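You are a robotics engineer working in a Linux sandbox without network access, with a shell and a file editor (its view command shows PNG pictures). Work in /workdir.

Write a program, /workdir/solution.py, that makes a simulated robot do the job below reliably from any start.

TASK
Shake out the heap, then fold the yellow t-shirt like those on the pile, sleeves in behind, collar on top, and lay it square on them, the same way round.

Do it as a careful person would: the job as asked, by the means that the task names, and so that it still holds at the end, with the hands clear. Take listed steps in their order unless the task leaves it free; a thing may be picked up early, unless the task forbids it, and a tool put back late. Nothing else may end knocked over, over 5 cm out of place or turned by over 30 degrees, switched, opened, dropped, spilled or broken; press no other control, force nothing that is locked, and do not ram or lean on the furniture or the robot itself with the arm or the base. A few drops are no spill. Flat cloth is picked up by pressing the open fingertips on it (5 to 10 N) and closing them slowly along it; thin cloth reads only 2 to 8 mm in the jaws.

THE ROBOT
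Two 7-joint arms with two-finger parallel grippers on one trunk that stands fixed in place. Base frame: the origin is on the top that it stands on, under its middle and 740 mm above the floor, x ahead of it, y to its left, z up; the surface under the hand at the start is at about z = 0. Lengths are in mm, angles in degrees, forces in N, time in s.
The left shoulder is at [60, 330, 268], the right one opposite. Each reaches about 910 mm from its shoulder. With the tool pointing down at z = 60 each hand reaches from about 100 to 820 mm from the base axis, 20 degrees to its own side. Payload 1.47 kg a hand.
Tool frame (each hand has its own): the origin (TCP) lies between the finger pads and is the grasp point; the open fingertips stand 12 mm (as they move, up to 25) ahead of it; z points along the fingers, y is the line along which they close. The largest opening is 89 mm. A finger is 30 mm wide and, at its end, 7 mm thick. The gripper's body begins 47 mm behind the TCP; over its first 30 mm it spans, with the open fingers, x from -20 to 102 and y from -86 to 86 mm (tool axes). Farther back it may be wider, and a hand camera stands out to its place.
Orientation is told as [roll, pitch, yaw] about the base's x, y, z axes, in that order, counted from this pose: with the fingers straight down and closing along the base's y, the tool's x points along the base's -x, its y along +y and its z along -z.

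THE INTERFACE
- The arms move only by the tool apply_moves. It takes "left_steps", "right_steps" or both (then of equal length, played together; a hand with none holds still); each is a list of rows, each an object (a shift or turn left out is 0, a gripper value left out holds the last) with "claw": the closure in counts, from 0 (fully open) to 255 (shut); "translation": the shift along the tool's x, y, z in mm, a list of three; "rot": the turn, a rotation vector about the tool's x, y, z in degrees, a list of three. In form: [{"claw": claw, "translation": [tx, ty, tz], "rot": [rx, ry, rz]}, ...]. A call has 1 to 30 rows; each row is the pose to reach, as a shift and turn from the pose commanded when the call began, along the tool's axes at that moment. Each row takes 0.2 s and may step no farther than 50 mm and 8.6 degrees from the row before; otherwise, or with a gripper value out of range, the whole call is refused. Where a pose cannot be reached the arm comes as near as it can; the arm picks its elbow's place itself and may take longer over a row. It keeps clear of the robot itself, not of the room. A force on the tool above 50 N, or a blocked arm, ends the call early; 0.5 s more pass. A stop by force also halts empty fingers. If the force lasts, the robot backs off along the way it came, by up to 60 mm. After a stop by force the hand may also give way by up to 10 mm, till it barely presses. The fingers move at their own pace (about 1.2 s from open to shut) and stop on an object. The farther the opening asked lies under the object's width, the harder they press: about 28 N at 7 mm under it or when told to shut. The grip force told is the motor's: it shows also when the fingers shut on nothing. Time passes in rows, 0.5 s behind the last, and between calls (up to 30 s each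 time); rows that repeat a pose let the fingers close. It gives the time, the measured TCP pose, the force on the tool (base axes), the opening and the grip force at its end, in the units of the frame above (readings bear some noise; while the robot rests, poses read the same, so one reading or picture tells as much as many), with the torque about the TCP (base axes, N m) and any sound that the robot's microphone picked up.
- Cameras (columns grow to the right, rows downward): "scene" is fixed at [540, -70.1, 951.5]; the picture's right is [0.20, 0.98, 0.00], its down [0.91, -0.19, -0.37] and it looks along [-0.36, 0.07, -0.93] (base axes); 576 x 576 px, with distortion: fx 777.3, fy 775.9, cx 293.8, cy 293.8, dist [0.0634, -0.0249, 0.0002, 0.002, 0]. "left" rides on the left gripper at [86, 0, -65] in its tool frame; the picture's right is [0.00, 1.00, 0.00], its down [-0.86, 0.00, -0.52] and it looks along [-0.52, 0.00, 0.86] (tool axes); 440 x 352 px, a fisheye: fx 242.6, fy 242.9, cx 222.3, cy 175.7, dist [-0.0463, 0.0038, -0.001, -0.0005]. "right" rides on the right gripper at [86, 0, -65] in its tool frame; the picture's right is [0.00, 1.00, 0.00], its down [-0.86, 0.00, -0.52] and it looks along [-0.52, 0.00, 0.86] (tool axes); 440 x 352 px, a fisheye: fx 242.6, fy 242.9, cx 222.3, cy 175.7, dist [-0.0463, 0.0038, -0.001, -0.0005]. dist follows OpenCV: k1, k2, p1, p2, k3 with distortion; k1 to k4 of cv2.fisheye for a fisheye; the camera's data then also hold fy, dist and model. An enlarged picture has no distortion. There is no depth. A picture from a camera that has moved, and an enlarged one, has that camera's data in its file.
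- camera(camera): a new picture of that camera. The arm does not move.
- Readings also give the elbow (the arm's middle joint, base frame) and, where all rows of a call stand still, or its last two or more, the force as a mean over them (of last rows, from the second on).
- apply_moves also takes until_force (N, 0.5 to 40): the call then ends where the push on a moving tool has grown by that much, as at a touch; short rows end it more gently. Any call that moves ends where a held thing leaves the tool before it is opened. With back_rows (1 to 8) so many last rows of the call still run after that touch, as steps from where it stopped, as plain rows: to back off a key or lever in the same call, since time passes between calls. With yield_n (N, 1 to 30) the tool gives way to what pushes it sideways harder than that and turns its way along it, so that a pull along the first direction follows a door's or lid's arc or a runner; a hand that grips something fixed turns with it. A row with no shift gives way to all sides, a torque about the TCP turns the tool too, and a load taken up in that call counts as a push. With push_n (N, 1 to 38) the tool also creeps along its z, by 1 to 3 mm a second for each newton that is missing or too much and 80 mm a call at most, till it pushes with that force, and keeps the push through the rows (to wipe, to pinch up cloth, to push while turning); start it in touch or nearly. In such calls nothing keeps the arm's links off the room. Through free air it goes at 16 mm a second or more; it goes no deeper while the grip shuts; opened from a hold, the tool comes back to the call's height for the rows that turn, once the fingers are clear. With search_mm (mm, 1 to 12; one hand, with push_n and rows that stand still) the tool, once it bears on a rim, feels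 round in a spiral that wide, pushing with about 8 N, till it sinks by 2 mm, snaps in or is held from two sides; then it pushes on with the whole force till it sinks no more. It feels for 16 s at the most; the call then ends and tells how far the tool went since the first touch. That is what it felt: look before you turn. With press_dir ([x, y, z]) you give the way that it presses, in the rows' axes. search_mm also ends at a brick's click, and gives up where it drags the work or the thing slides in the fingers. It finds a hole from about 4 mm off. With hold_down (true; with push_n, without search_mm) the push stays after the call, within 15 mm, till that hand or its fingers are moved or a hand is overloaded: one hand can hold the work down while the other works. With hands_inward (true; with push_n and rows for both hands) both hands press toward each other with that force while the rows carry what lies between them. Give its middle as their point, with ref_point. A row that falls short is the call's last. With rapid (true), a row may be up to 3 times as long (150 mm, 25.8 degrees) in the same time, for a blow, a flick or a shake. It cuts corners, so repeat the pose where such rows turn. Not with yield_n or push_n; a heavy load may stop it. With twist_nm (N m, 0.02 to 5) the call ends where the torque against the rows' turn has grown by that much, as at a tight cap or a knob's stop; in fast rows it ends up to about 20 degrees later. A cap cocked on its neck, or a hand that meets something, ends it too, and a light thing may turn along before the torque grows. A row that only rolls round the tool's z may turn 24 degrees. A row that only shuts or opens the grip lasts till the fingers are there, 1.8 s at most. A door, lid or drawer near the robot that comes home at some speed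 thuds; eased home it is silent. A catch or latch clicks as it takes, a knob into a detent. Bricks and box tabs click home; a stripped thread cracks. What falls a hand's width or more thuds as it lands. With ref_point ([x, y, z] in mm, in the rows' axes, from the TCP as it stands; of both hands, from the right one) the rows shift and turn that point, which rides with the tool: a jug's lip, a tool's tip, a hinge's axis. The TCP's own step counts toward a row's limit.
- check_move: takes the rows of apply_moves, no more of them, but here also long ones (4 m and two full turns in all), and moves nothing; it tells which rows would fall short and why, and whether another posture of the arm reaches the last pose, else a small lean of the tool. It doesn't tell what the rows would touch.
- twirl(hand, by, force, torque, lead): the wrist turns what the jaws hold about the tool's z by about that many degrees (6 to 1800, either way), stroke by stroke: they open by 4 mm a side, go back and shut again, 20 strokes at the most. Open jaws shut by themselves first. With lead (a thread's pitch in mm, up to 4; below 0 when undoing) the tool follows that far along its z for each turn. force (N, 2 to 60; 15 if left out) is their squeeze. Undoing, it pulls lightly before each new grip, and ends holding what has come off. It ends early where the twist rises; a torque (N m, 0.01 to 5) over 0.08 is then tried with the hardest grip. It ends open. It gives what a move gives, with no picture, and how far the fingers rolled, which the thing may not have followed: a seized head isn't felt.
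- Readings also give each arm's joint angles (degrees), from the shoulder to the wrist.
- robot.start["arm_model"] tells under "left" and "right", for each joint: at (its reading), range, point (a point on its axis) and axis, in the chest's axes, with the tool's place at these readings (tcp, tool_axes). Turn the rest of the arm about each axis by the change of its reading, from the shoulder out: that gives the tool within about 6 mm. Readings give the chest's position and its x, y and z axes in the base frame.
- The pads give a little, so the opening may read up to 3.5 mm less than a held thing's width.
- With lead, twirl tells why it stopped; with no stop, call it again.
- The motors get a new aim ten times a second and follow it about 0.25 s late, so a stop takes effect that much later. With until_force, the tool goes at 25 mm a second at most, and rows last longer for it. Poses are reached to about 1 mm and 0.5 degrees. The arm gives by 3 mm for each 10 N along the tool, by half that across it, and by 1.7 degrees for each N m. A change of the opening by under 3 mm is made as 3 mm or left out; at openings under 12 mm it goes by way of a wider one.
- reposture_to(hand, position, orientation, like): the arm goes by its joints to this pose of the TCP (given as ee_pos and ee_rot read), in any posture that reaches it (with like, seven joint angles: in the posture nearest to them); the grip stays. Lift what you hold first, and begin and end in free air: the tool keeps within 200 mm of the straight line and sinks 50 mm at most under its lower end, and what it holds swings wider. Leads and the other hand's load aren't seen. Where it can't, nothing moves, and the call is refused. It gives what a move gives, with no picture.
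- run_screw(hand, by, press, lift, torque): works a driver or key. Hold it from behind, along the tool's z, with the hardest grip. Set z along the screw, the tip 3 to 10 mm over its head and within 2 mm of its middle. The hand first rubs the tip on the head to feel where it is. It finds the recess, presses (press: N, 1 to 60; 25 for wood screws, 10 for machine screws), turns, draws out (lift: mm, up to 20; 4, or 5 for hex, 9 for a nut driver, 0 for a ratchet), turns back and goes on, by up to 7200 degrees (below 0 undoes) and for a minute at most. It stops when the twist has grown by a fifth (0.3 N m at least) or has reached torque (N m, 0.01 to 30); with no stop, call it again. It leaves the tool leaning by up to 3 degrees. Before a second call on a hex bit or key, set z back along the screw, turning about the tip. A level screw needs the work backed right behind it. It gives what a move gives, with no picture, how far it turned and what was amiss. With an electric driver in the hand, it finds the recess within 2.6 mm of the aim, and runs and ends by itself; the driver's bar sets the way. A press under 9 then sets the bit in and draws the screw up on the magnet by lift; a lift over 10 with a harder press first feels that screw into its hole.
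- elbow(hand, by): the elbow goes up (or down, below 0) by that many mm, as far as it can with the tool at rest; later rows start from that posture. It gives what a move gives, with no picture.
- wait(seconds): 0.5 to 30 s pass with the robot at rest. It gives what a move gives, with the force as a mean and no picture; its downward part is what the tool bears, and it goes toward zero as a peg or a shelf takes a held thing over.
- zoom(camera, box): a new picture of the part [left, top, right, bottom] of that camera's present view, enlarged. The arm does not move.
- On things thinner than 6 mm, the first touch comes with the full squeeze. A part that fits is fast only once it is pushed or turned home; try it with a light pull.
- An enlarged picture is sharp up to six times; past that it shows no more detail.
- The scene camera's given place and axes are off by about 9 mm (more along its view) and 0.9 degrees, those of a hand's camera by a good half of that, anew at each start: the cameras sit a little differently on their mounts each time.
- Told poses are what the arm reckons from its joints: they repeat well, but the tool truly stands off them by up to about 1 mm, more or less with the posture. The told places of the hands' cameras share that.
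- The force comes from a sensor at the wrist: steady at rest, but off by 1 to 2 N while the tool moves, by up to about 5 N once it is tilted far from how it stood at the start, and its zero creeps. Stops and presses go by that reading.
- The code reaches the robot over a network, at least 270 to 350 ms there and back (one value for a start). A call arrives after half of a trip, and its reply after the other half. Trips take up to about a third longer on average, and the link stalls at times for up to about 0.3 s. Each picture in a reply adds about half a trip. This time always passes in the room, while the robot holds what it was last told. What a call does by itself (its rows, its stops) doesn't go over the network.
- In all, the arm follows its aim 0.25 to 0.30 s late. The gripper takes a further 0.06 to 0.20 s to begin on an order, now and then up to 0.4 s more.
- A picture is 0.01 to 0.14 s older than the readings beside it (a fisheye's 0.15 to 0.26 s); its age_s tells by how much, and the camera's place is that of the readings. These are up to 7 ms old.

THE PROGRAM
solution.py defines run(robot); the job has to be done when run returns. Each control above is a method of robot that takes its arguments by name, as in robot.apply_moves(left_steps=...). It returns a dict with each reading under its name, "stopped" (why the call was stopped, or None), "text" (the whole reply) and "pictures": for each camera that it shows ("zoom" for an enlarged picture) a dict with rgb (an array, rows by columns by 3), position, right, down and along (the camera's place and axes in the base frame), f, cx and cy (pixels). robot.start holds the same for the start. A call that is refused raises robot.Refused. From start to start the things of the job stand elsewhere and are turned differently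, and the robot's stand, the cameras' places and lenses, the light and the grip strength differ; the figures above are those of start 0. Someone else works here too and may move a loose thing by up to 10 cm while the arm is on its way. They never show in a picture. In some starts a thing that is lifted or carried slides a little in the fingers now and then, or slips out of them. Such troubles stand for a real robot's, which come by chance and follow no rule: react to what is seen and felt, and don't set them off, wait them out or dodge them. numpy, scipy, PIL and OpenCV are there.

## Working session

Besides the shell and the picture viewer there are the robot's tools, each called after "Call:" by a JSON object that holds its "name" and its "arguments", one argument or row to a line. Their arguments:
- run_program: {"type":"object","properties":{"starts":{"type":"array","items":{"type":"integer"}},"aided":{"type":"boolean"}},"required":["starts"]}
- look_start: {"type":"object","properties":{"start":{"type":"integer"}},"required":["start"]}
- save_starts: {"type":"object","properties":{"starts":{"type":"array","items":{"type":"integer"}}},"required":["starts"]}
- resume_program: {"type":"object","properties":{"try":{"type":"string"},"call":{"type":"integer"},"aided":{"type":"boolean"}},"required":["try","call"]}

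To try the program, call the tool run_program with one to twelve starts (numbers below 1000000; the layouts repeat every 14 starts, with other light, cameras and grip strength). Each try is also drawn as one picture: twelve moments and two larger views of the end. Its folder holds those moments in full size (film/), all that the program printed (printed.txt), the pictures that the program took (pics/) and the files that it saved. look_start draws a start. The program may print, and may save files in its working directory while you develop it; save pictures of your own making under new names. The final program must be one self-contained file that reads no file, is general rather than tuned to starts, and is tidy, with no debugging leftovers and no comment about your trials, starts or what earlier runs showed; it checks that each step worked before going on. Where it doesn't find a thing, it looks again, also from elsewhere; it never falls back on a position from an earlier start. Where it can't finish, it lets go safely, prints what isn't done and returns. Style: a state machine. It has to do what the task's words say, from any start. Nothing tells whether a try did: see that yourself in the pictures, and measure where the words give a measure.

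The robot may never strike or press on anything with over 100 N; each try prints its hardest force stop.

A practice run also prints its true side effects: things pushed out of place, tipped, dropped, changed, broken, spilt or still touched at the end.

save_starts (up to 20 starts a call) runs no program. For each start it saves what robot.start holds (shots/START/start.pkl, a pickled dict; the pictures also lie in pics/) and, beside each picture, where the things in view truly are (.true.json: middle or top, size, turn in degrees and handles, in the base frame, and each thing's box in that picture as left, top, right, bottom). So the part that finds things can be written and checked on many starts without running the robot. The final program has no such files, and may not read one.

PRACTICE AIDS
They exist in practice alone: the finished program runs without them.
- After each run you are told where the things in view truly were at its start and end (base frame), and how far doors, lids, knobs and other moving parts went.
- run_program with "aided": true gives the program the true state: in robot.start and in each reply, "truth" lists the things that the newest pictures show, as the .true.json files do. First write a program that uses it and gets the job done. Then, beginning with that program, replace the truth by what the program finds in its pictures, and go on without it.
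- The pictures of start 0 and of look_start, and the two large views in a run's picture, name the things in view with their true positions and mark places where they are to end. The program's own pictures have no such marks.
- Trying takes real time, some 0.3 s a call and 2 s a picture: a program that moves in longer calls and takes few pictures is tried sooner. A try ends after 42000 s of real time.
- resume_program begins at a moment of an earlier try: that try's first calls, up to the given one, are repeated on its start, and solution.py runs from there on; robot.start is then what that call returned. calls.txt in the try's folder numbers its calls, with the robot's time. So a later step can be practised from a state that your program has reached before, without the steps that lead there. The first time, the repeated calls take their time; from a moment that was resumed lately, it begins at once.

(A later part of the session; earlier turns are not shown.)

```bash
cd /workdir && cat src/p0_head.py src/p1_motion.py
```

```text
"""Shake out the yellow t-shirt, fold it like those on the pile and lay it on them.

Lengths are in mm and angles in degrees. Work is done in the table's frame: the base frame turned
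about z so that x points straight at the table's far edge.
"""
import itertools
from collections import Counter
from contextlib import suppress
from dataclasses import dataclass, field, replace

import cv2
import numpy as np
from scipy.spatial.transform import Rotation

HANDS = ("left", "right")
SIDE = {"left": 1, "right": -1}
OTHER = {"left": "right", "right": "left"}


def unit(v):
    return np.asarray(v, float) / (np.linalg.norm(v) + 1e-9)


def bearing(v):
    return float(np.degrees(np.arctan2(v[1], v[0])))


def heading(angle):
    return np.array([np.cos(np.radians(angle)), np.sin(np.radians(angle))])


def leftward(v):
    return np.array([-v[1], v[0]])


def turned(v, angle):
    return heading(bearing(v) + angle) * np.linalg.norm(v)


def nearest(angle, to, period=360):
    """The angle that equals `angle` up to whole periods and lies nearest to `to`."""
    return to + (angle - to + period / 2) % period - period / 2


def angle_between(a, b):
    return nearest(bearing(b) - bearing(a), 0)


class Setback(Exception):
    """A step did not work; the scene has to be looked at anew."""


# ---------------------------------------------------------------------------------------------
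# Arms: a model that foresees postures and clearances, and the moves built on it.
# A pose is [x, y, z, lean x, lean y, yaw]: where the fingertips are and which way they point.

TOOL_DOWN = np.diag([-1.0, 1.0, -1.0])
FINGER = 25.0           # fingertips ahead of the TCP
FINGER_CORNER = 11.0    # half the width of a fingertip
ELBOW_RANGE = (42, 178)
WANTED_GAP = 22.0
WALL = 680.0            # free room behind the table's far edge
ELBOW_CAP = 48.0        # radius of the elbow's ends, which stand out twice as far as its balls
MOST_ROWS = 30
HAND_BALLS = np.array([  # x, y, z from the fingertips in tool axes, and radius
    [0, 0, -272, 48], [0, 0, -210, 42], [0, 0, -155, 42], [0, 28, -112, 38], [0, -28, -112, 38],
    [88, 0, -97, 24], [52, 0, -125, 14], [-42, 0, -108, 22],
    [0, 44, -62, 24], [0, -44, -62, 24], [0, 0, -24, 26]], float)
BALL_RADII = np.r_[82, 82, 74, 74, 55, 55, 56, 56, 50, 48, 48, 48, 48, HAND_BALLS[:, 3]]
STAND, UPPER_ARM, WRIST, HAND, FINGERS = 4, 6, 10, 13, -3   # where these parts end or begin among the balls
MAST_BALLS = np.array([[0, 0, 15, 56], [8, 0, 62, 46]]
                      + [[-5 - 0.07 * h, 0, 100 + h, 30] for h in range(0, 650, 50)], float)
LEAN_GRID = np.array([(a, b) for a in range(-32, 33, 8) for b in range(-32, 33, 8)
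                      if np.hypot(a, b) <= 34], float)
MOST_LEAN = 66.0
PILE_TOP = 40.0


def tool_axes(poses):
    poses = np.atleast_2d(poses)
    zero = np.zeros(len(poses))
    lean = Rotation.from_rotvec(np.c_[poses[:, 4], -poses[:, 3], zero], degrees=True)
    yaw = Rotation.from_rotvec(np.c_[zero, zero, poses[:, 5]], degrees=True)
    return (lean * yaw).as_matrix() @ TOOL_DOWN


def tcp_of(pose):
    """The TCP that brings the lowest corner of the fingertips to the pose's height."""
    axes = tool_axes(pose)[0]
    return pose[:3] - FINGER * axes[:, 2] + [0, 0, FINGER_CORNER * abs(axes[2, 0])]


def turn_between(a, b):
    """How far the tool turns on the way from one pose to another."""
    straight = Rotation.from_matrix(tool_axes(a)[0].T @ tool_axes(b)[0]).magnitude()
    return max(np.degrees(straight), np.linalg.norm(b[3:] - a[3:]))


def gaps(centres, radii, other_centres, other_radii):
    """Smallest gap between each set of balls and each of the other sets."""
    a = centres.reshape(-1, 3).astype(np.float32)
    b = other_centres.reshape(-1, 3).astype(np.float32)
    square = (a * a).sum(1)[:, None] + (b * b).sum(1) - 2 * a @ b.T
    apart = np.sqrt(np.maximum(square, 0)).reshape(len(centres), len(radii), len(other_centres), -1)
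    return ((apart - other_radii.astype(np.float32)).min(3) - radii[:, None]).min(1)


def arm_gaps(left_balls, right_balls):
    """The gaps between postures of the two arms, with room for elbows and wrists to stray."""
    padded = np.r_[BALL_RADII[UPPER_ARM:HAND] + 12, BALL_RADII[HAND:]]
    return np.minimum(gaps(left_balls, BALL_RADII, right_balls, BALL_RADII),
                      gaps(left_balls[:, UPPER_ARM:], padded, right_balls[:, UPPER_ARM:], padded))


class Arm:
    """Kinematics of one arm, for many postures at once."""

    def __init__(self, model, chest, frame):
        self.zero = np.array(model["at"], float)
        self.limits = np.array(model["range"], float)
        self.limits[3] = ELBOW_RANGE
        self.points = (np.array(model["point"]) + chest) @ frame.T
        self.axes = np.array([unit(a) for a in model["axis"]]) @ frame.T
        self.tool = frame @ np.array(model["tool_axes"]).T
        self.tip = frame @ (np.array(model["tcp"]) + chest) + FINGER * self.tool[:, 2]
        self.skews = np.array([np.cross(np.eye(3), a) for a in self.axes])
        self.shoulder = self.points[0]

    def chain(self, joints):
        turn = np.radians(joints - self.zero)[:, :, None, None]
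        steps = np.eye(3) + np.sin(turn) * self.skews + (1 - np.cos(turn)) * (self.skews @ self.skews)
        rot = np.broadcast_to(np.eye(3), (len(joints), 3, 3))
        place, last = np.zeros((len(joints), 3)), np.zeros(3)
        points, axes = [], []
        for i in range(7):
            place = place + rot @ (self.points[i] - last)
            last = self.points[i]
            points.append(place)
            axes.append(rot @ self.axes[i])
            rot = rot @ steps[:, i]
        return np.stack(points, 1), np.stack(axes, 1), place + rot @ (self.tip - last), rot @ self.tool

    def follow(self, joints, start, goals, pieces=4):
        """The postures in which straight moves to the goal poses end, and by how far they miss."""
        joints = np.tile(joints, (len(goals), 1))
        for share in [*np.linspace(0, 1, pieces + 1)[1:], 1, 1]:
            poses = start + share * (goals - start)
            points, axes, tip, tool = self.chain(joints)
            twist = np.cross(tool, tool_axes(poses), axis=1).sum(2) / 2
            error = np.c_[(poses[:, :3] - tip) / 300, twist]
            jacobian = np.concatenate([np.cross(axes, tip[:, None] - points) / 300, axes], 2)
            gram = jacobian.transpose(0, 2, 1) @ jacobian + 2e-3 * np.eye(6)
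            joints = joints + np.degrees(jacobian @ np.linalg.solve(gram, error[..., None]))[..., 0]
        return joints, 300 * np.linalg.norm(error, axis=1)

    def upright(self, pose):
        """The posture with the elbow on top that reaches a pose."""
        azimuth = bearing(pose[:2] - self.shoulder[:2])
        joints = np.array([0.0, 0, 0, 110, 0, 70, 0])
        joints[0] = self.axes[0, 2] * (azimuth - bearing(self.chain(joints[None])[2][0] - self.shoulder))
        seed = np.r_[self.chain(joints[None])[2][0], 0, 0, azimuth + 180]
        return self.follow(joints, seed, pose[None], 12)[0][0]

    def easy_lean(self, xy):
        """The hand leans to reach far out, and the other way to work close to its own stand."""
        out = np.asarray(xy) - self.shoulder[:2]
        return unit(out) * np.interp(np.linalg.norm(out), [90, 230, 620, 905], [-45, 0, 0, 58])

    def balls(self, joints):
        points, axes, tip, tool = self.chain(joints)
        shoulder, bend, elbow, wrist = (points[:, i] for i in (0, 2, 3, 4))
        forearm = ((wrist - elbow) * axes[:, 4]).sum(1)[:, None] * axes[:, 4]
        arm = [shoulder * [1, 1, 0.2], shoulder * [1, 1, 0.55],
               shoulder + 48 * axes[:, 1], shoulder - 48 * axes[:, 1],
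               0.62 * shoulder + 0.38 * bend, 0.3 * shoulder + 0.7 * bend,
               elbow + 35 * axes[:, 3], elbow - 35 * axes[:, 3],
               wrist - 0.75 * forearm, wrist - 0.5 * forearm, wrist - 0.25 * forearm,
               wrist + 28 * axes[:, 5], wrist - 28 * axes[:, 5]]
        hand = tip[:, None] + HAND_BALLS[:, :3] @ tool.transpose(0, 2, 1)
        return np.concatenate([np.stack(arm, 1), hand], 1)


@dataclass
class Aim:
    """Where one hand is to go. The lean is only a wish; without one the hand keeps its lean."""
    xy: object
    z: float
    yaw: float
    lean: object = (0, 0)
    level: bool = False     # both fingertips have to stay equally high
    leeway: float = 20.0    # how readily the lean may differ from the wish


@dataclass
class Leg:
    """A straight stretch of motion of one or both hands."""
    aims: dict = field(default_factory=dict)
    jaws: dict = field(default_factory=dict)    # openings
    pace: float = 46                            # mm a row
    rest: int = 0                               # rows to stay at the end


@dataclass
class Plan:
    poses: dict
    joints: dict
    stations: list = field(default_factory=list)    # (leg, the poses along it)
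    cost: float = 0.0
    worst: float = np.inf                           # least clearance, or less if out of reach
    safe: bool = True


class Arms:
    """Plans and plays the moves of both arms."""

    def __init__(self, robot):
        self.robot = robot
        self.reading = robot.start
        self.set_room(0.0, None, None)

    def set_room(self, angle, edge, pile):
        """Turn the frame to the table; its far edge and the pile bound the free room."""
        start = self.robot.start
        self.frame = Rotation.from_euler("z", -angle, degrees=True).as_matrix()
        self.arm = {h: Arm(start["arm_model"][h], np.array(start["chest position"]), self.frame)
                    for h in HANDS}
        self.mast = MAST_BALLS[:, :3] @ self.frame.T
        self.edge, self.pile = edge, pile
        self.pose = {h: self.measured(h) for h in HANDS}

    def joints(self, hand):
        return np.array(self.reading[hand + "_joint angles"], float)

    def opening(self, hand):
        return self.reading[hand + "_opening"]

    def measured(self, hand, yaw_near=None):
        rot = Rotation.from_euler("xyz", self.reading[hand + "_ee_rot"], degrees=True).as_matrix()
        axes = self.frame @ rot @ TOOL_DOWN
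        tip = self.frame @ self.reading[hand + "_ee_pos"] + FINGER * axes[:, 2]
        tip[2] -= FINGER_CORNER * abs(axes[2, 0])
        lean = unit(axes[:2, 2]) * np.degrees(np.arctan2(np.hypot(*axes[:2, 2]), -axes[2, 2]))
        spin = TOOL_DOWN @ tool_axes(np.r_[tip, lean, 0])[0].T @ axes @ TOOL_DOWN
        if yaw_near is None:
            yaw_near = self.easy_yaw(hand, tip) + SIDE[hand] * self.joints(hand)[6]
        return np.r_[tip, lean, nearest(bearing(spin[:, 0]), yaw_near)]

    def easy_yaw(self, hand, xy):
        """The yaw at which the wrist is in the middle of its range."""
        return bearing(np.asarray(xy)[:2] - self.arm[hand].shoulder[:2]) + 180

    def yaws(self, hand, xy, closing):
        """The two yaws at which the fingers close along a direction."""
        first = nearest(bearing(closing) - 90, self.easy_yaw(hand, xy), 180)
        return first, nearest(first + 180, self.easy_yaw(hand, xy))

    def room_gap(self, balls):
        """Clearance of each posture from the table, the things on it, the wall and its own stand."""
        moving, radii = balls[:, STAND:], BALL_RADII[STAND:]
        gap = gaps(moving, radii, self.mast[None], MAST_BALLS[:, 3])[:, 0]
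        own = np.linalg.norm(balls[:, WRIST:, None] - balls[:, None, :STAND], axis=3)
        own[:, FINGERS:] -= 13
        gap = np.minimum(gap, (own - BALL_RADII[WRIST:, None] - BALL_RADII[:STAND]).min((1, 2)))
        own = np.linalg.norm(balls[:, HAND:, None] - balls[:, None, STAND:UPPER_ARM], axis=3)
        gap = np.minimum(gap, (own - BALL_RADII[HAND:, None] - BALL_RADII[STAND:UPPER_ARM]).min((1, 2)) + 8)
        above = moving[..., 2] - radii
        gap = np.minimum(gap, above[:, :-1].min(1) + 8)
        if self.pile is not None:
            beyond = self.pile.centre[1] - moving[..., 1] + radii
            behind = moving[..., 0] - radii - (self.edge - WALL)
            elbow = balls[:, UPPER_ARM:UPPER_ARM + 2, 0]
            gap = np.minimum(gap, elbow.mean(1) - np.ptp(elbow, axis=1) - ELBOW_CAP - (self.edge - WALL))
            low = np.maximum(150 - beyond, above - 120)
            tall = np.maximum(380 - beyond, above - 500)
            back = np.maximum.reduce([200 - beyond, above - 320, behind - 280])
            pile = 3 * np.maximum(self.pile.outside(moving[..., :2]) - radii - 6, above - PILE_TOP + 14)
            gap = np.minimum(gap, np.minimum.reduce([behind, low, tall, back, pile]).min(1))
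        return gap

    def _choices(self, hand, plan, aim):
        """Candidate poses for a hand's next station with their postures, balls, costs and margins."""
        arm, pose, joints = self.arm[hand], plan.poses[hand], plan.joints[hand]
        if aim is None:
            return pose[None], joints[None], arm.balls(joints[None]), np.zeros(1), np.full(1, np.inf)
        if aim.lean is None:
            leans = wish = pose[None, 3:5]
        elif aim.level:
            wish = aim.lean
            leans = np.arange(-56, 57, 4.0)[:, None] * heading(aim.yaw)
        else:
            wish = aim.lean
            leans = LEAN_GRID + wish
            leans = leans[np.linalg.norm(leans, axis=1) < MOST_LEAN]
        goals = np.array([[*aim.xy, aim.z, *lean, aim.yaw] for lean in leans])
        postures, miss = arm.follow(joints, pose, goals)
        balls = arm.balls(postures)
        slack = np.minimum(postures - arm.limits[:, 0], arm.limits[:, 1] - postures).min(1)
        halfway = arm.balls((joints + postures) / 2)
        margin = np.minimum.reduce([self.room_gap(balls), self.room_gap(halfway), 4 * slack, 30 - 5 * miss])
        cost = (((leans - wish) / aim.leeway) ** 2 + ((leans - pose[3:5]) / 30) ** 2).sum(1)
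        cost += (((postures - joints) / 80) ** 2).sum(1) + (np.maximum(WANTED_GAP - margin, 0) / 7) ** 2
        return goals, postures, balls, cost, margin

    def clearance(self):
        balls = [self.arm[h].balls(self.joints(h)[None]) for h in HANDS]
        return min(arm_gaps(*balls)[0, 0], *(self.room_gap(b)[0] for b in balls))

    def plan(self, legs, least=-9):
        """Choose the leans along some legs so that the arms reach and stay clear."""
        plan = Plan(dict(self.pose), {h: self.joints(h) for h in HANDS})
        least = min(least, self.clearance() - 3)
        for leg in legs:
            start = dict(plan.poses)
            shifts = {h: np.r_[a.xy, a.z, a.yaw] - start[h][[0, 1, 2, 5]] for h, a in leg.aims.items()}
            pieces = max([1] + [round(np.linalg.norm(s * [1, 1, 1, 2]) / 100) for s in shifts.values()])
            poses = []
            for share in np.arange(1, pieces + 1) / pieces:
                aims = {}
                for h, a in leg.aims.items():
                    x, y, z, yaw = start[h][[0, 1, 2, 5]] + share * shifts[h]
                    lean = None if a.lean is None else self.arm[h].easy_lean((x, y)) + a.lean
                    aims[h] = Aim((x, y), z, yaw, lean, a.level and share == 1, a.leeway)
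                left, right = (self._choices(h, plan, aims.get(h)) for h in HANDS)
                between = arm_gaps(left[2], right[2])
                cost = left[3][:, None] + right[3] + (np.maximum(WANTED_GAP - between, 0) / 7) ** 2
                i, j = np.unravel_index(cost.argmin(), cost.shape)
                joints = {"left": left[1][i], "right": right[1][j]}
                passing = arm_gaps(*(self.arm[h].balls(np.linspace(plan.joints[h], joints[h], 5)[1:])
                                     for h in HANDS))
                plan.poses, plan.joints = {"left": left[0][i], "right": right[0][j]}, joints
                plan.cost += cost[i, j]
                plan.worst = min(plan.worst, passing.diagonal().min(), left[4][i], right[4][j])
                if plan.worst < least:
                    plan.safe = False
                    return plan
                poses.append(plan.poses)
            plan.stations.append((leg, poses))
        return plan

    def best(self, options, legs_of, least=0):
        """The option whose legs are the easiest for the arms, or None if none is safe."""
        plans = [self.plan(legs_of(option), least) for option in options]
        costs = [(plan.cost, i) for i, plan in enumerate(plans) if plan.safe]
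        return options[min(costs)[1]] if costs else None

    def keeps(self, legs, least):
        """Whether some legs keep a clearance."""
        return self.plan(legs, least).worst >= least

    def _rows(self, legs, rapid):
        """The poses and openings of each row along some legs."""
        plan = self.plan(legs)
        if not plan.safe:
            raise Setback("a move is out of reach or too tight")
        hands = [h for h in HANDS if any(h in leg.aims or h in leg.jaws for leg in legs)]
        rows, last = [], self.pose
        turn_limit = 22 if rapid else 7.8
        for leg, stations in plan.stations:
            line = [last] + stations
            lengths = [max(max(np.linalg.norm(tcp_of(b[h]) - tcp_of(a[h])) / leg.pace,
                               turn_between(a[h], b[h]) / turn_limit, 1e-3) for h in hands)
                       for a, b in zip(line, stations)]
            marks = np.r_[0, np.cumsum(lengths)]
            count = max(1, int(np.ceil(marks[-1] - 0.01)))
            for mark in np.r_[np.linspace(0, marks[-1], count + 1)[1:], [marks[-1]] * leg.rest]:
                poses = {h: np.array([np.interp(mark, marks, values)
                                      for values in zip(*(p[h] for p in line))]) for h in hands}
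                rows.append((poses, leg.jaws))
            last = stations[-1]
        return rows

    def _steps(self, rows):
        """The same as the robot takes them: from the present poses and in the tools' axes."""
        steps = {}
        for hand in rows[0][0]:
            axes, tcp = tool_axes(self.pose[hand])[0], tcp_of(self.pose[hand])
            steps[hand + "_steps"] = []
            for poses, jaws in rows:
                turn = Rotation.from_matrix(axes.T @ tool_axes(poses[hand])[0])
                row = {"translation": (axes.T @ (tcp_of(poses[hand]) - tcp)).tolist(),
                       "rot": turn.as_rotvec(degrees=True).tolist()}
                if hand in jaws:
                    row["claw"] = int(round(np.interp(jaws[hand], [0, 8.1, 88.8], [255, 230, 0])))
                steps[hand + "_steps"].append(row)
        return steps

    def reaches(self, legs):
        """Whether the robot itself finds that some rapid legs are within reach."""
        return (self.plan(legs).safe
                and "fall short" not in self.robot.check_move(**self._steps(self._rows(legs, True)))["text"])

    def move(self, legs, **stops):
        """Play some legs; tells whether they ended at the force asked for."""
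        rows = self._rows(legs, stops.get("rapid"))
        size = int(np.ceil(len(rows) / np.ceil(len(rows) / MOST_ROWS)))
        return any(self._play(rows[first:first + size], stops) for first in range(0, len(rows), size))

    def _play(self, rows, stops):
        self.reading = self.robot.apply_moves(**self._steps(rows), **stops)
        stopped, short = self.reading["stopped"], False
        for hand, goal in rows[-1][0].items():
            pose = self.measured(hand, goal[5])
            give = 0.5 * np.linalg.norm(self.reading[hand + "_contact_force"])
            missed = np.linalg.norm((pose - goal) * [1, 1, 0.4, 2, 2, 2]) > 10 + give
            self.pose[hand] = self.measured(hand) if missed else pose if stopped else goal
            short |= missed
        if stopped and "until_force" in stops and "left the tool" not in stopped:
            return True
        if stopped or short:
            raise Setback(stopped or "an arm fell short")
        return False

    def swing_gap(self, hand, posture, other_posture):
        """The least clearance while an arm goes to a posture by its joints."""
        way = self.arm[hand].balls(np.linspace(self.joints(hand), posture, 12))
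        other = self.arm[OTHER[hand]].balls(other_posture[None])
        return min(gaps(way, BALL_RADII, other, BALL_RADII)[1:].min(), self.room_gap(way)[1:].min() + 10)

    def settle(self, hand, pose):
        """Bring an empty hand to a pose by its joints, with the elbow on top, unless it stands so."""
        posture = self.arm[hand].upright(pose)
        if np.abs(posture - self.joints(hand)).max() < 12:
            return True
        if self.swing_gap(hand, posture, self.joints(OTHER[hand])) < 0:
            return False
        rot = Rotation.from_matrix(self.frame.T @ tool_axes(pose)[0] @ TOOL_DOWN)
        try:
            self.reading = self.robot.reposture_to(
                hand=hand, position=(self.frame.T @ tcp_of(pose)).tolist(),
                orientation=rot.as_euler("xyz", degrees=True).tolist(), like=posture.tolist())
        except self.robot.Refused:
            return False
        self.pose[hand] = self.measured(hand)
        return not self.reading["stopped"]
```

```bash
cd /workdir && cat src/p2_vision.py
```

```text
# ---------------------------------------------------------------------------------------------
# Seeing: pictures are redrawn as maps of a level plane, and shapes are measured on these.

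MAP_CORNER = np.array([660.0, 560.0])   # x and y of a map's first pixel
MAP_SIZE = (960, 540)
PIXEL = 1.5
YELLOW, RED = (11, 32, 135), (-12, 9, 105)      # ranges of hue, and the least saturation
HEM_PER_WIDTH = 1.65                    # a shirt's width, in widths of a folded one
SHOULDER_PER_WIDTH = 0.645              # and the length of its shoulder, out to the line of its side


def to_pixels(xy):
    return ((MAP_CORNER - np.asarray(xy)) / PIXEL)[..., ::-1]


def to_plane(pixels):
    return MAP_CORNER - np.asarray(pixels, float)[..., ::-1] * PIXEL


def disc(radius):
    size = 2 * int(radius / PIXEL) + 1
    return cv2.getStructuringElement(cv2.MORPH_ELLIPSE, (size, size))


def plane_to_picture(picture, frame, height):
    """The homography from a map's pixels to those of an enlarged picture."""
    axes = np.array([picture["right"], picture["down"], picture["along"]]) @ frame.T
    lens = np.array([[picture["f"], 0, picture["cx"]], [0, picture["f"], picture["cy"]], [0, 0, 1]])
    corner = np.r_[MAP_CORNER, height] - frame @ picture["position"]
    return lens @ axes @ np.c_[[0, -PIXEL, 0], [-PIXEL, 0, 0], corner]


def remounted(picture, error):
    """A picture's camera data set right by the turn and shift of the camera on its mount."""
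    axes = np.array([picture["right"], picture["down"], picture["along"]])
    right, down, along = Rotation.from_rotvec(error[:3], degrees=True).as_matrix() @ axes
    return {**picture, "right": right, "down": down, "along": along,
            "position": picture["position"] + error[3:] @ axes}


class View:
    """An enlarged picture as a map of the plane at some height."""

    def __init__(self, picture, frame, height):
        self.rgb = cv2.warpPerspective(
            np.ascontiguousarray(picture["rgb"]), plane_to_picture(picture, frame, height), MAP_SIZE,
            flags=cv2.INTER_LINEAR | cv2.WARP_INVERSE_MAP)
        self.hue, self.colour, self.light = cv2.split(
            cv2.cvtColor(cv2.GaussianBlur(self.rgb, (3, 3), 0), cv2.COLOR_RGB2HSV))

    def tinted(self, low, high, colour):
        hue = (self.hue.astype(int) - low) % 180 <= high - low
        return (hue & (self.colour > colour) & (self.light > 22)).astype(np.uint8)

    def shapes(self, mask):
        mask = cv2.morphologyEx(mask, cv2.MORPH_CLOSE, disc(3))
        mask = cv2.morphologyEx(mask, cv2.MORPH_OPEN, disc(3))
        contours = cv2.findContours(mask, cv2.RETR_EXTERNAL, cv2.CHAIN_APPROX_NONE)[0]
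        contours = [c for c in contours if cv2.contourArea(c) * PIXEL ** 2 > 6000]
        return sorted((Shape(c) for c in contours), key=lambda s: -s.area)

    def shirt(self, edge):
        """The largest yellow shape on this side of the table's edge."""
        yellow = self.tinted(*YELLOW)
        yellow[:int(to_pixels((edge + 70, 0))[1])] = 0
        return next((shape for shape in self.shapes(yellow) if shape.centre[0] < edge - 20), None)

    def pile(self):
        """The red shape that is most like a folded shirt."""
        for shape in self.shapes(self.tinted(*RED)):
            if 170 < shape.size.min() and shape.size.max() < 300 and shape.fill > 0.8:
                return shape
        return None

    def print_area(self, shape):
        """How much of the red print on the shirt's front shows within a shape."""
        return float((self.tinted(*RED) & cv2.erode(shape.mask, disc(9))).sum()) * PIXEL ** 2

    def red_beside(self, pile):
        """A generous mask of the red things other than the pile."""
        return cv2.dilate(self.tinted(*RED) & ~cv2.dilate(pile.mask, disc(14)), disc(10))

    def pile_beside(self, shape, other_red):
        """How far the pile shows beside a shape that lies on it."""
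        both = self.shapes(self.tinted(*RED) & ~other_red | cv2.dilate(shape.mask, disc(3)))
        return shape.outside(min(both, key=lambda s: s.outside(shape.centre)).points).max()

    def dark_lines(self, shape, fine, coarse):
        """The points well within a shape, from its middle, and how much darker each is than its surroundings."""
        light = np.log(self.light + 8.0)
        lines = np.maximum(cv2.GaussianBlur(light, (0, 0), coarse) - cv2.GaussianBlur(light, (0, 0), fine), 0)
        inner = np.argwhere(cv2.erode(shape.mask, disc(16)))
        return to_plane(inner[:, ::-1]) - shape.centre, lines[tuple(inner.T)]

    def crease_area(self, shape, collar_way):
        """How much of a folded shirt, away from its collar, is a crease or the edge of a shifted layer."""
        offsets, values = self.dark_lines(shape, 0.8, 2.2)
        off_collar = np.linalg.norm(offsets - collar_way * shape.size.max() / 2, axis=1) > 88
        return float((values[off_collar] > 0.05).sum()) * PIXEL ** 2

    def collar_way(self, shape):
        """The way from a folded shirt's middle to the side with the collar's seams."""
        offsets, values = self.dark_lines(shape, 1.2, 4)
        ways = [heading(shape.angle + turn) for turn in (0, 90, 180, 270)]
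        scores = [np.mean(values[(offsets @ w > 35) & (np.abs(offsets @ leftward(w)) < 45)] ** 2) for w in ways]
        return ways[np.argmax(scores)]


def far_edge(views):
    """Bearing and distance of the line at which the blue top ends over the green floor."""
    points, normals = [], []
    for view in views:
        blue = cv2.GaussianBlur(view.tinted(88, 125, 35).astype(np.float32), (0, 0), 2.5)
        green = cv2.GaussianBlur(view.tinted(36, 87, 35).astype(np.float32), (0, 0), 2.5)
        at = np.nonzero((np.abs(blue - green) < 0.25) & (blue + green > 0.7))
        points.append(to_plane(np.c_[at[1], at[0]]))
        normals.append(np.stack([slope[at] for slope in np.gradient(blue - green)], 1))
    points, normals = np.vstack(points), np.vstack(normals)
    normals /= np.linalg.norm(normals, axis=1, keepdims=True) + 1e-9
    best = np.zeros(len(points), bool)
    for angle in np.arange(-65, 65.5, 1.0):
        distance = points @ heading(angle)
        facing = (normals @ heading(angle) > 0.9) & (distance > 250)
        if facing.any():
            counts = np.convolve(np.bincount((distance[facing] / 4).astype(int)), np.ones(3), "same")
            on_line = facing & (np.abs(distance - 4 * counts.argmax() - 2) < 6)
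            best = on_line if on_line.sum() > best.sum() else best
    if best.sum() < 150:
        return None
    dx, dy, x, y = cv2.fitLine(points[best].astype(np.float32), cv2.DIST_HUBER, 0, 0.01, 0.01).ravel()
    angle = nearest(bearing((dx, dy)) - 90, 0, 180)
    return angle, float(np.array([x, y]) @ heading(angle))


def mount_errors(shots, frame, edge):
    """How each hand's camera sits on its mount: the errors with which all maps of the table agree."""
    spread = np.array([0.6, 0.6, 0.6, 4.0, 4.0, 4.0])
    ahead = to_plane(np.c_[np.zeros(MAP_SIZE[1]), np.arange(MAP_SIZE[1])])[:, :1]
    errors = {hand: np.zeros(6) for hand in HANDS}

    def marks(picture, blur):
        """Where the top is blue and where it bears light lines, and where it is bare enough to tell."""
        view = View(picture, frame, 0)
        blue, green = view.tinted(86, 115, 45), view.tinted(36, 85, 30)
        blue &= view.light > 0.6 * np.median(view.light[blue > 0])
        bare = cv2.erode(cv2.morphologyEx(blue | green, cv2.MORPH_CLOSE, disc(3)), disc(6))
        bare = (bare * (ahead > 75) * (ahead < edge + 40)).astype(np.float32)
        light = np.log(view.light + np.float32(8))
        lines = np.clip(8 * (light - cv2.medianBlur(light, 5)), 0, 1) * (ahead < edge - 12)
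        layers = np.dstack([blue * bare, lines * bare, bare]).astype(np.float32)
        layers = cv2.GaussianBlur(layers, (0, 0), blur / PIXEL)
        return layers[..., :2] / (layers[..., 2:] + 1e-4), layers[..., 2] > 0.7

    for blur in (14, 14, 8, 8, 4, 4, 2.5, 2.5, 2.5):
        step = max(2, int(blur / PIXEL / 1.5))
        rows, columns = np.mgrid[0:MAP_SIZE[1]:step, 0:MAP_SIZE[0]:step]
        pixels = np.stack([columns, rows], -1).astype(float)
        maps = []
        for hand, raw in shots:
            picture = remounted(raw, errors[hand])
            values, seen = marks(picture, blur)
            down, across = (slope[::step, ::step] for slope in np.gradient(values, axis=(0, 1)))
            back = np.linalg.inv(plane_to_picture(picture, frame, 0))
            change = np.zeros(rows.shape + (2, 12), np.float32)
            for k, nudge in enumerate(np.diag(spread)):
                moved = back @ plane_to_picture(remounted(raw, errors[hand] + nudge), frame, 0)
                flow = cv2.perspectiveTransform(pixels, moved) - pixels
                change[..., 6 * HANDS.index(hand) + k] = across * flow[..., :1] + down * flow[..., 1:]
            maps.append((values[::step, ::step], seen[::step, ::step], change))
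        slopes, misfits = [], []
        for (values, seen, change), (values2, seen2, change2) in itertools.combinations(maps, 2):
            both = seen & seen2
            slopes.append((change[both] - change2[both]).reshape(-1, 12))
            misfits.append((values[both] - values2[both]).ravel())
        slopes, misfits = np.vstack(slopes), np.concatenate(misfits)
        weighted = slopes.T * (4 / (1 + (misfits / 0.25) ** 2))
        now = np.concatenate([errors[hand] / spread for hand in HANDS])
        now -= np.linalg.solve(weighted @ slopes + np.eye(12), weighted @ misfits + now)
        errors = {"left": now[:6] * spread, "right": now[6:] * spread}
    return errors


@dataclass
class Tip:
    index: int      # of its point in the outline
    xy: object
    way: object     # where it points
    cover: float    # the cloth's share of a disc round it


@dataclass
class Edge:
    left: Tip       # as seen from inside the shape
    right: Tip
    out: object
    span: float
    dent: float
    bulge: float


@dataclass
class Neck:
    xy: object
    up: object
    misfit: float

    def side_line(self, side, half_shirt):
        out = side * leftward(self.up)
        return Line(out, self.xy @ out + half_shirt)


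class Shape:
    """The outline of a piece of cloth."""

    def __init__(self, contour):
        self.mask = cv2.drawContours(np.zeros(MAP_SIZE[::-1], np.uint8), [contour], -1, 1, -1)
        self.pixels = contour[:, 0]
        self.points = to_plane(self.pixels)
        self.area = cv2.contourArea(contour) * PIXEL ** 2
        centre, size, self.angle = cv2.minAreaRect(self.points.astype(np.float32))
        self.centre, self.size = np.array(centre), np.array(size)
        self.fill = self.area / self.size.prod()

    def outside(self, xy):
        """How far points lie outside the rectangle round the shape."""
        axes = np.array([heading(self.angle), heading(self.angle + 90)])
        return (np.abs((xy - self.centre) @ axes.T) - self.size / 2).max(-1)

    def tips(self, radius=50):
        """The corners and points that stand out, the sharpest first."""
        kernel = disc(radius).astype(np.float32)
        cover = cv2.filter2D(self.mask.astype(np.float32), -1, kernel / kernel.sum())
        cover = cover[self.pixels[:, 1], self.pixels[:, 0]]
        cloth = to_plane(np.argwhere(self.mask)[:, ::-1])
        tips = []
        for i in np.argsort(cover):
            if cover[i] > 0.42:
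                break
            if all(np.linalg.norm(self.points[i] - tip.xy) > radius for tip in tips):
                near = cloth[np.linalg.norm(cloth - self.points[i], axis=1) < radius]
                tips.append(Tip(i, self.points[i], unit(self.points[i] - near.mean(0)), cover[i]))
        return tips

    def end(self, way):
        """The tip that lies farthest one way."""
        index = np.argmax(self.points @ way)
        xy = self.points[index]
        near = self.points[np.linalg.norm(self.points - xy, axis=1) < 50]
        return Tip(index, xy, unit(xy - near.mean(0)), 0.0)

    def reach(self, way, across):
        """How far the outline goes one way, at some offsets to the left of that way."""
        depth, offset = self.points @ way, self.points @ leftward(way)
        return np.array([depth[np.abs(offset - a) < 2].max(initial=-1e4) for a in np.atleast_1d(across)])

    def side(self, way, start, end):
        """The straight line fitted to the outline's side that faces one way, between two points."""
        across = np.linspace(start @ leftward(way), end @ leftward(way), 24)
        depth = self.reach(way, across)
        slope, level = np.polyfit(across, depth, 1)
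        normal = unit(way - slope * leftward(way))
        return Line(normal, level * (normal @ way), np.abs(depth - slope * across - level).max())

    def neck(self, up, across, half, search=60):
        """The collar's middle near some offset: the outline dips there and is mirrored about it."""
        steps = np.arange(0, half, 3.0)
        for _ in range(2):
            offsets = across + np.arange(-search - half, search + half, 1.5)
            depth = self.reach(up, offsets)
            fits = []
            for centre in across + np.arange(-search, search, 1.5):
                left, right = (np.interp(centre + side * steps, offsets, depth) for side in (1, -1))
                slope = (left - right) @ steps / (2 * steps @ steps)
                mean = (left + right) / 2
                dip = mean[(steps > 40) & (steps < 70)].max() - mean[0]
                misfit = np.abs(left - right - 2 * slope * steps).mean() - 0.2 * np.std(mean)
                if min(left.min(), right.min()) > -1e3 and 4 < dip < 35:
                    fits.append((misfit, centre, slope, left[0]))
            if not fits:
                return None
            misfit, centre, slope, level = min(fits)
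            xy = up * level + leftward(up) * centre
            up = unit(up - slope * leftward(up))
            across, search = xy @ leftward(up), 20
        return Neck(xy, up, misfit) if misfit < 1.5 else None

    def far_neck(self):
        """The neck of a shirt whose shoulders lie open on the side away from the robot."""
        ups = [heading(angle) for angle in (-20, 0, 20)]
        necks = [self.neck(up, self.centre @ leftward(up), 115, 150) for up in ups]
        return min((n for n in necks if n and n.up[0] > 0.7), key=lambda n: n.misfit, default=None)

    def edges(self):
        """Each two tips, with the way that the outline between them faces and how far it strays."""
        tips = sorted(self.tips(), key=lambda tip: tip.index)
        for a, b in itertools.permutations(tips, 2):
            part = np.roll(self.points, -a.index, 0)[:(b.index - a.index) % len(self.points) + 1]
            out = -leftward(unit(b.xy - a.xy))
            stray = (part - a.xy) @ out
            yield Edge(b, a, out, np.linalg.norm(b.xy - a.xy), -stray.min(), stray.max())

    def hem(self, width):
        """The straight edge of about this length, away from the robot, with a square corner at each end."""
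        def square(tip, way):
            return 0.19 < tip.cover < 0.34 and tip.way @ unit(way) > 0.9

        found = [e for e in self.edges() if abs(e.span / width - 1) < 0.12 and max(e.dent, e.bulge) < 22
                 and e.out[0] > -0.4
                 and square(e.left, e.out + leftward(e.out)) and square(e.right, e.out - leftward(e.out))]
        return min(found, key=lambda e: max(e.dent, e.bulge) + 100 * abs(e.span / width - 1), default=None)

    def free_edges(self):
        """The edges away from the robot whose ends may be two neighbouring corners, the likeliest first."""
        found = [e for e in self.edges() if 195 < e.span < 500 and e.out[0] > -0.4 and e.dent < 45 and e.bulge < 90]
        return sorted(found, key=lambda e: e.left.cover + e.right.cover - 0.15 * e.out[0]
                      + (4 * e.dent + e.bulge - e.span) / 1000)


@dataclass
class Line:
    normal: object
    level: float
    rough: float = 0.0      # the outline's largest distance from it

    @staticmethod
    def through(xy, normal):
        return Line(normal, xy @ normal)

    def shifted(self, by):
        return Line(self.normal, self.level + by)

    def beyond(self, xy):
        return np.asarray(xy) @ self.normal - self.level

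    def meet(self, other):
        return np.linalg.solve([self.normal, other.normal], [self.level, other.level])


class Packet:
    """A shirt that is folded in half, with its collar about some way."""

    def __init__(self, shape, way):
        self.way = heading(nearest(shape.angle, bearing(way), 90))
        depth, left = shape.points @ self.way, leftward(self.way)
        self.fold = shape.side(-self.way, shape.centre - 70 * left, shape.centre + 70 * left)
        start, middle, end = (self.way * at for at in (depth.min() + 20, depth.min() + 140, depth.max() - 65))
        self.sides = [shape.side(out, start, middle) for out in (left, -left)]      # left and right of that way
        self.rough = max(self.fold.rough, *(shape.side(out, start, end).rough for out in (left, -left)))
        self.length, self.width = np.ptp(depth), np.ptp(shape.points @ left)
        self.flare = self.width - np.ptp(shape.points[depth < depth.min() + 70] @ left)     # past the fold's ends


class Crosswise:
    """A shirt that lies along the table's edge with its hem to the right."""

    def __init__(self, shape, folded_width, sides_folded=False):
        self.out = np.array([1.0, 0])
        far_points = shape.points[shape.points[:, 0] > shape.centre[0] - 30]
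        for _ in range(2):
            self.axis = leftward(self.out)
            first, self.top = (far_points @ self.axis).min(), (shape.points @ self.axis).max()
            start, shoulder, armpit = (self.axis * at for at in (first + 45, self.top - 60, self.top - 270))
            self.near = shape.side(-self.out, start, shoulder)
            self.far = shape.side(self.out, start, shoulder if sides_folded else armpit)
            self.out = unit(self.far.normal - self.near.normal * sides_folded)
        self.axis = leftward(self.out)
        first, self.top = (far_points @ self.axis).min(), (shape.points @ self.axis).max()
        corner = self.far.meet(Line(self.axis, first))
        self.hem = shape.side(-self.axis, corner - 25 * self.out, corner - 175 * self.out)
        self.length = self.top - self.hem.meet(self.far.shifted(-100)) @ self.axis
        self.ends = {"right": Line(self.axis, first + 30), "left": Line(self.axis, self.top - 50)}
        self.widths = {hand: -self.near.beyond(self.far.meet(end)) for hand, end in self.ends.items()}
        self.beyond = self.far.beyond(shape.points).max()      # the sleeve, or what sticks out
        self.hem_skew = abs(angle_between(self.hem.normal, -self.axis))
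        self.taper = abs(angle_between(self.far.normal, -self.near.normal))
        neck = shape.neck(self.axis, self.near.level - folded_width / 2, 75, 45)
        self.collar = -float(self.near.beyond(neck.xy)) if neck else np.inf     # from the near side
        far_half = self.far.beyond(shape.points) > -HEM_PER_WIDTH * folded_width / 2
        off_peak = shape.points - shape.points[np.argmax(np.where(far_half, shape.points @ self.axis, -np.inf))]
        on_shoulder = np.abs(np.linalg.norm(off_peak, axis=1) - SHOULDER_PER_WIDTH * folded_width) < 2
        shoulder = shape.points[np.argmax(np.where(on_shoulder, off_peak @ self.out, -np.inf))]
        self.sleeve_seam = Line.through(shoulder, self.far.normal)      # the far side's line up there
```

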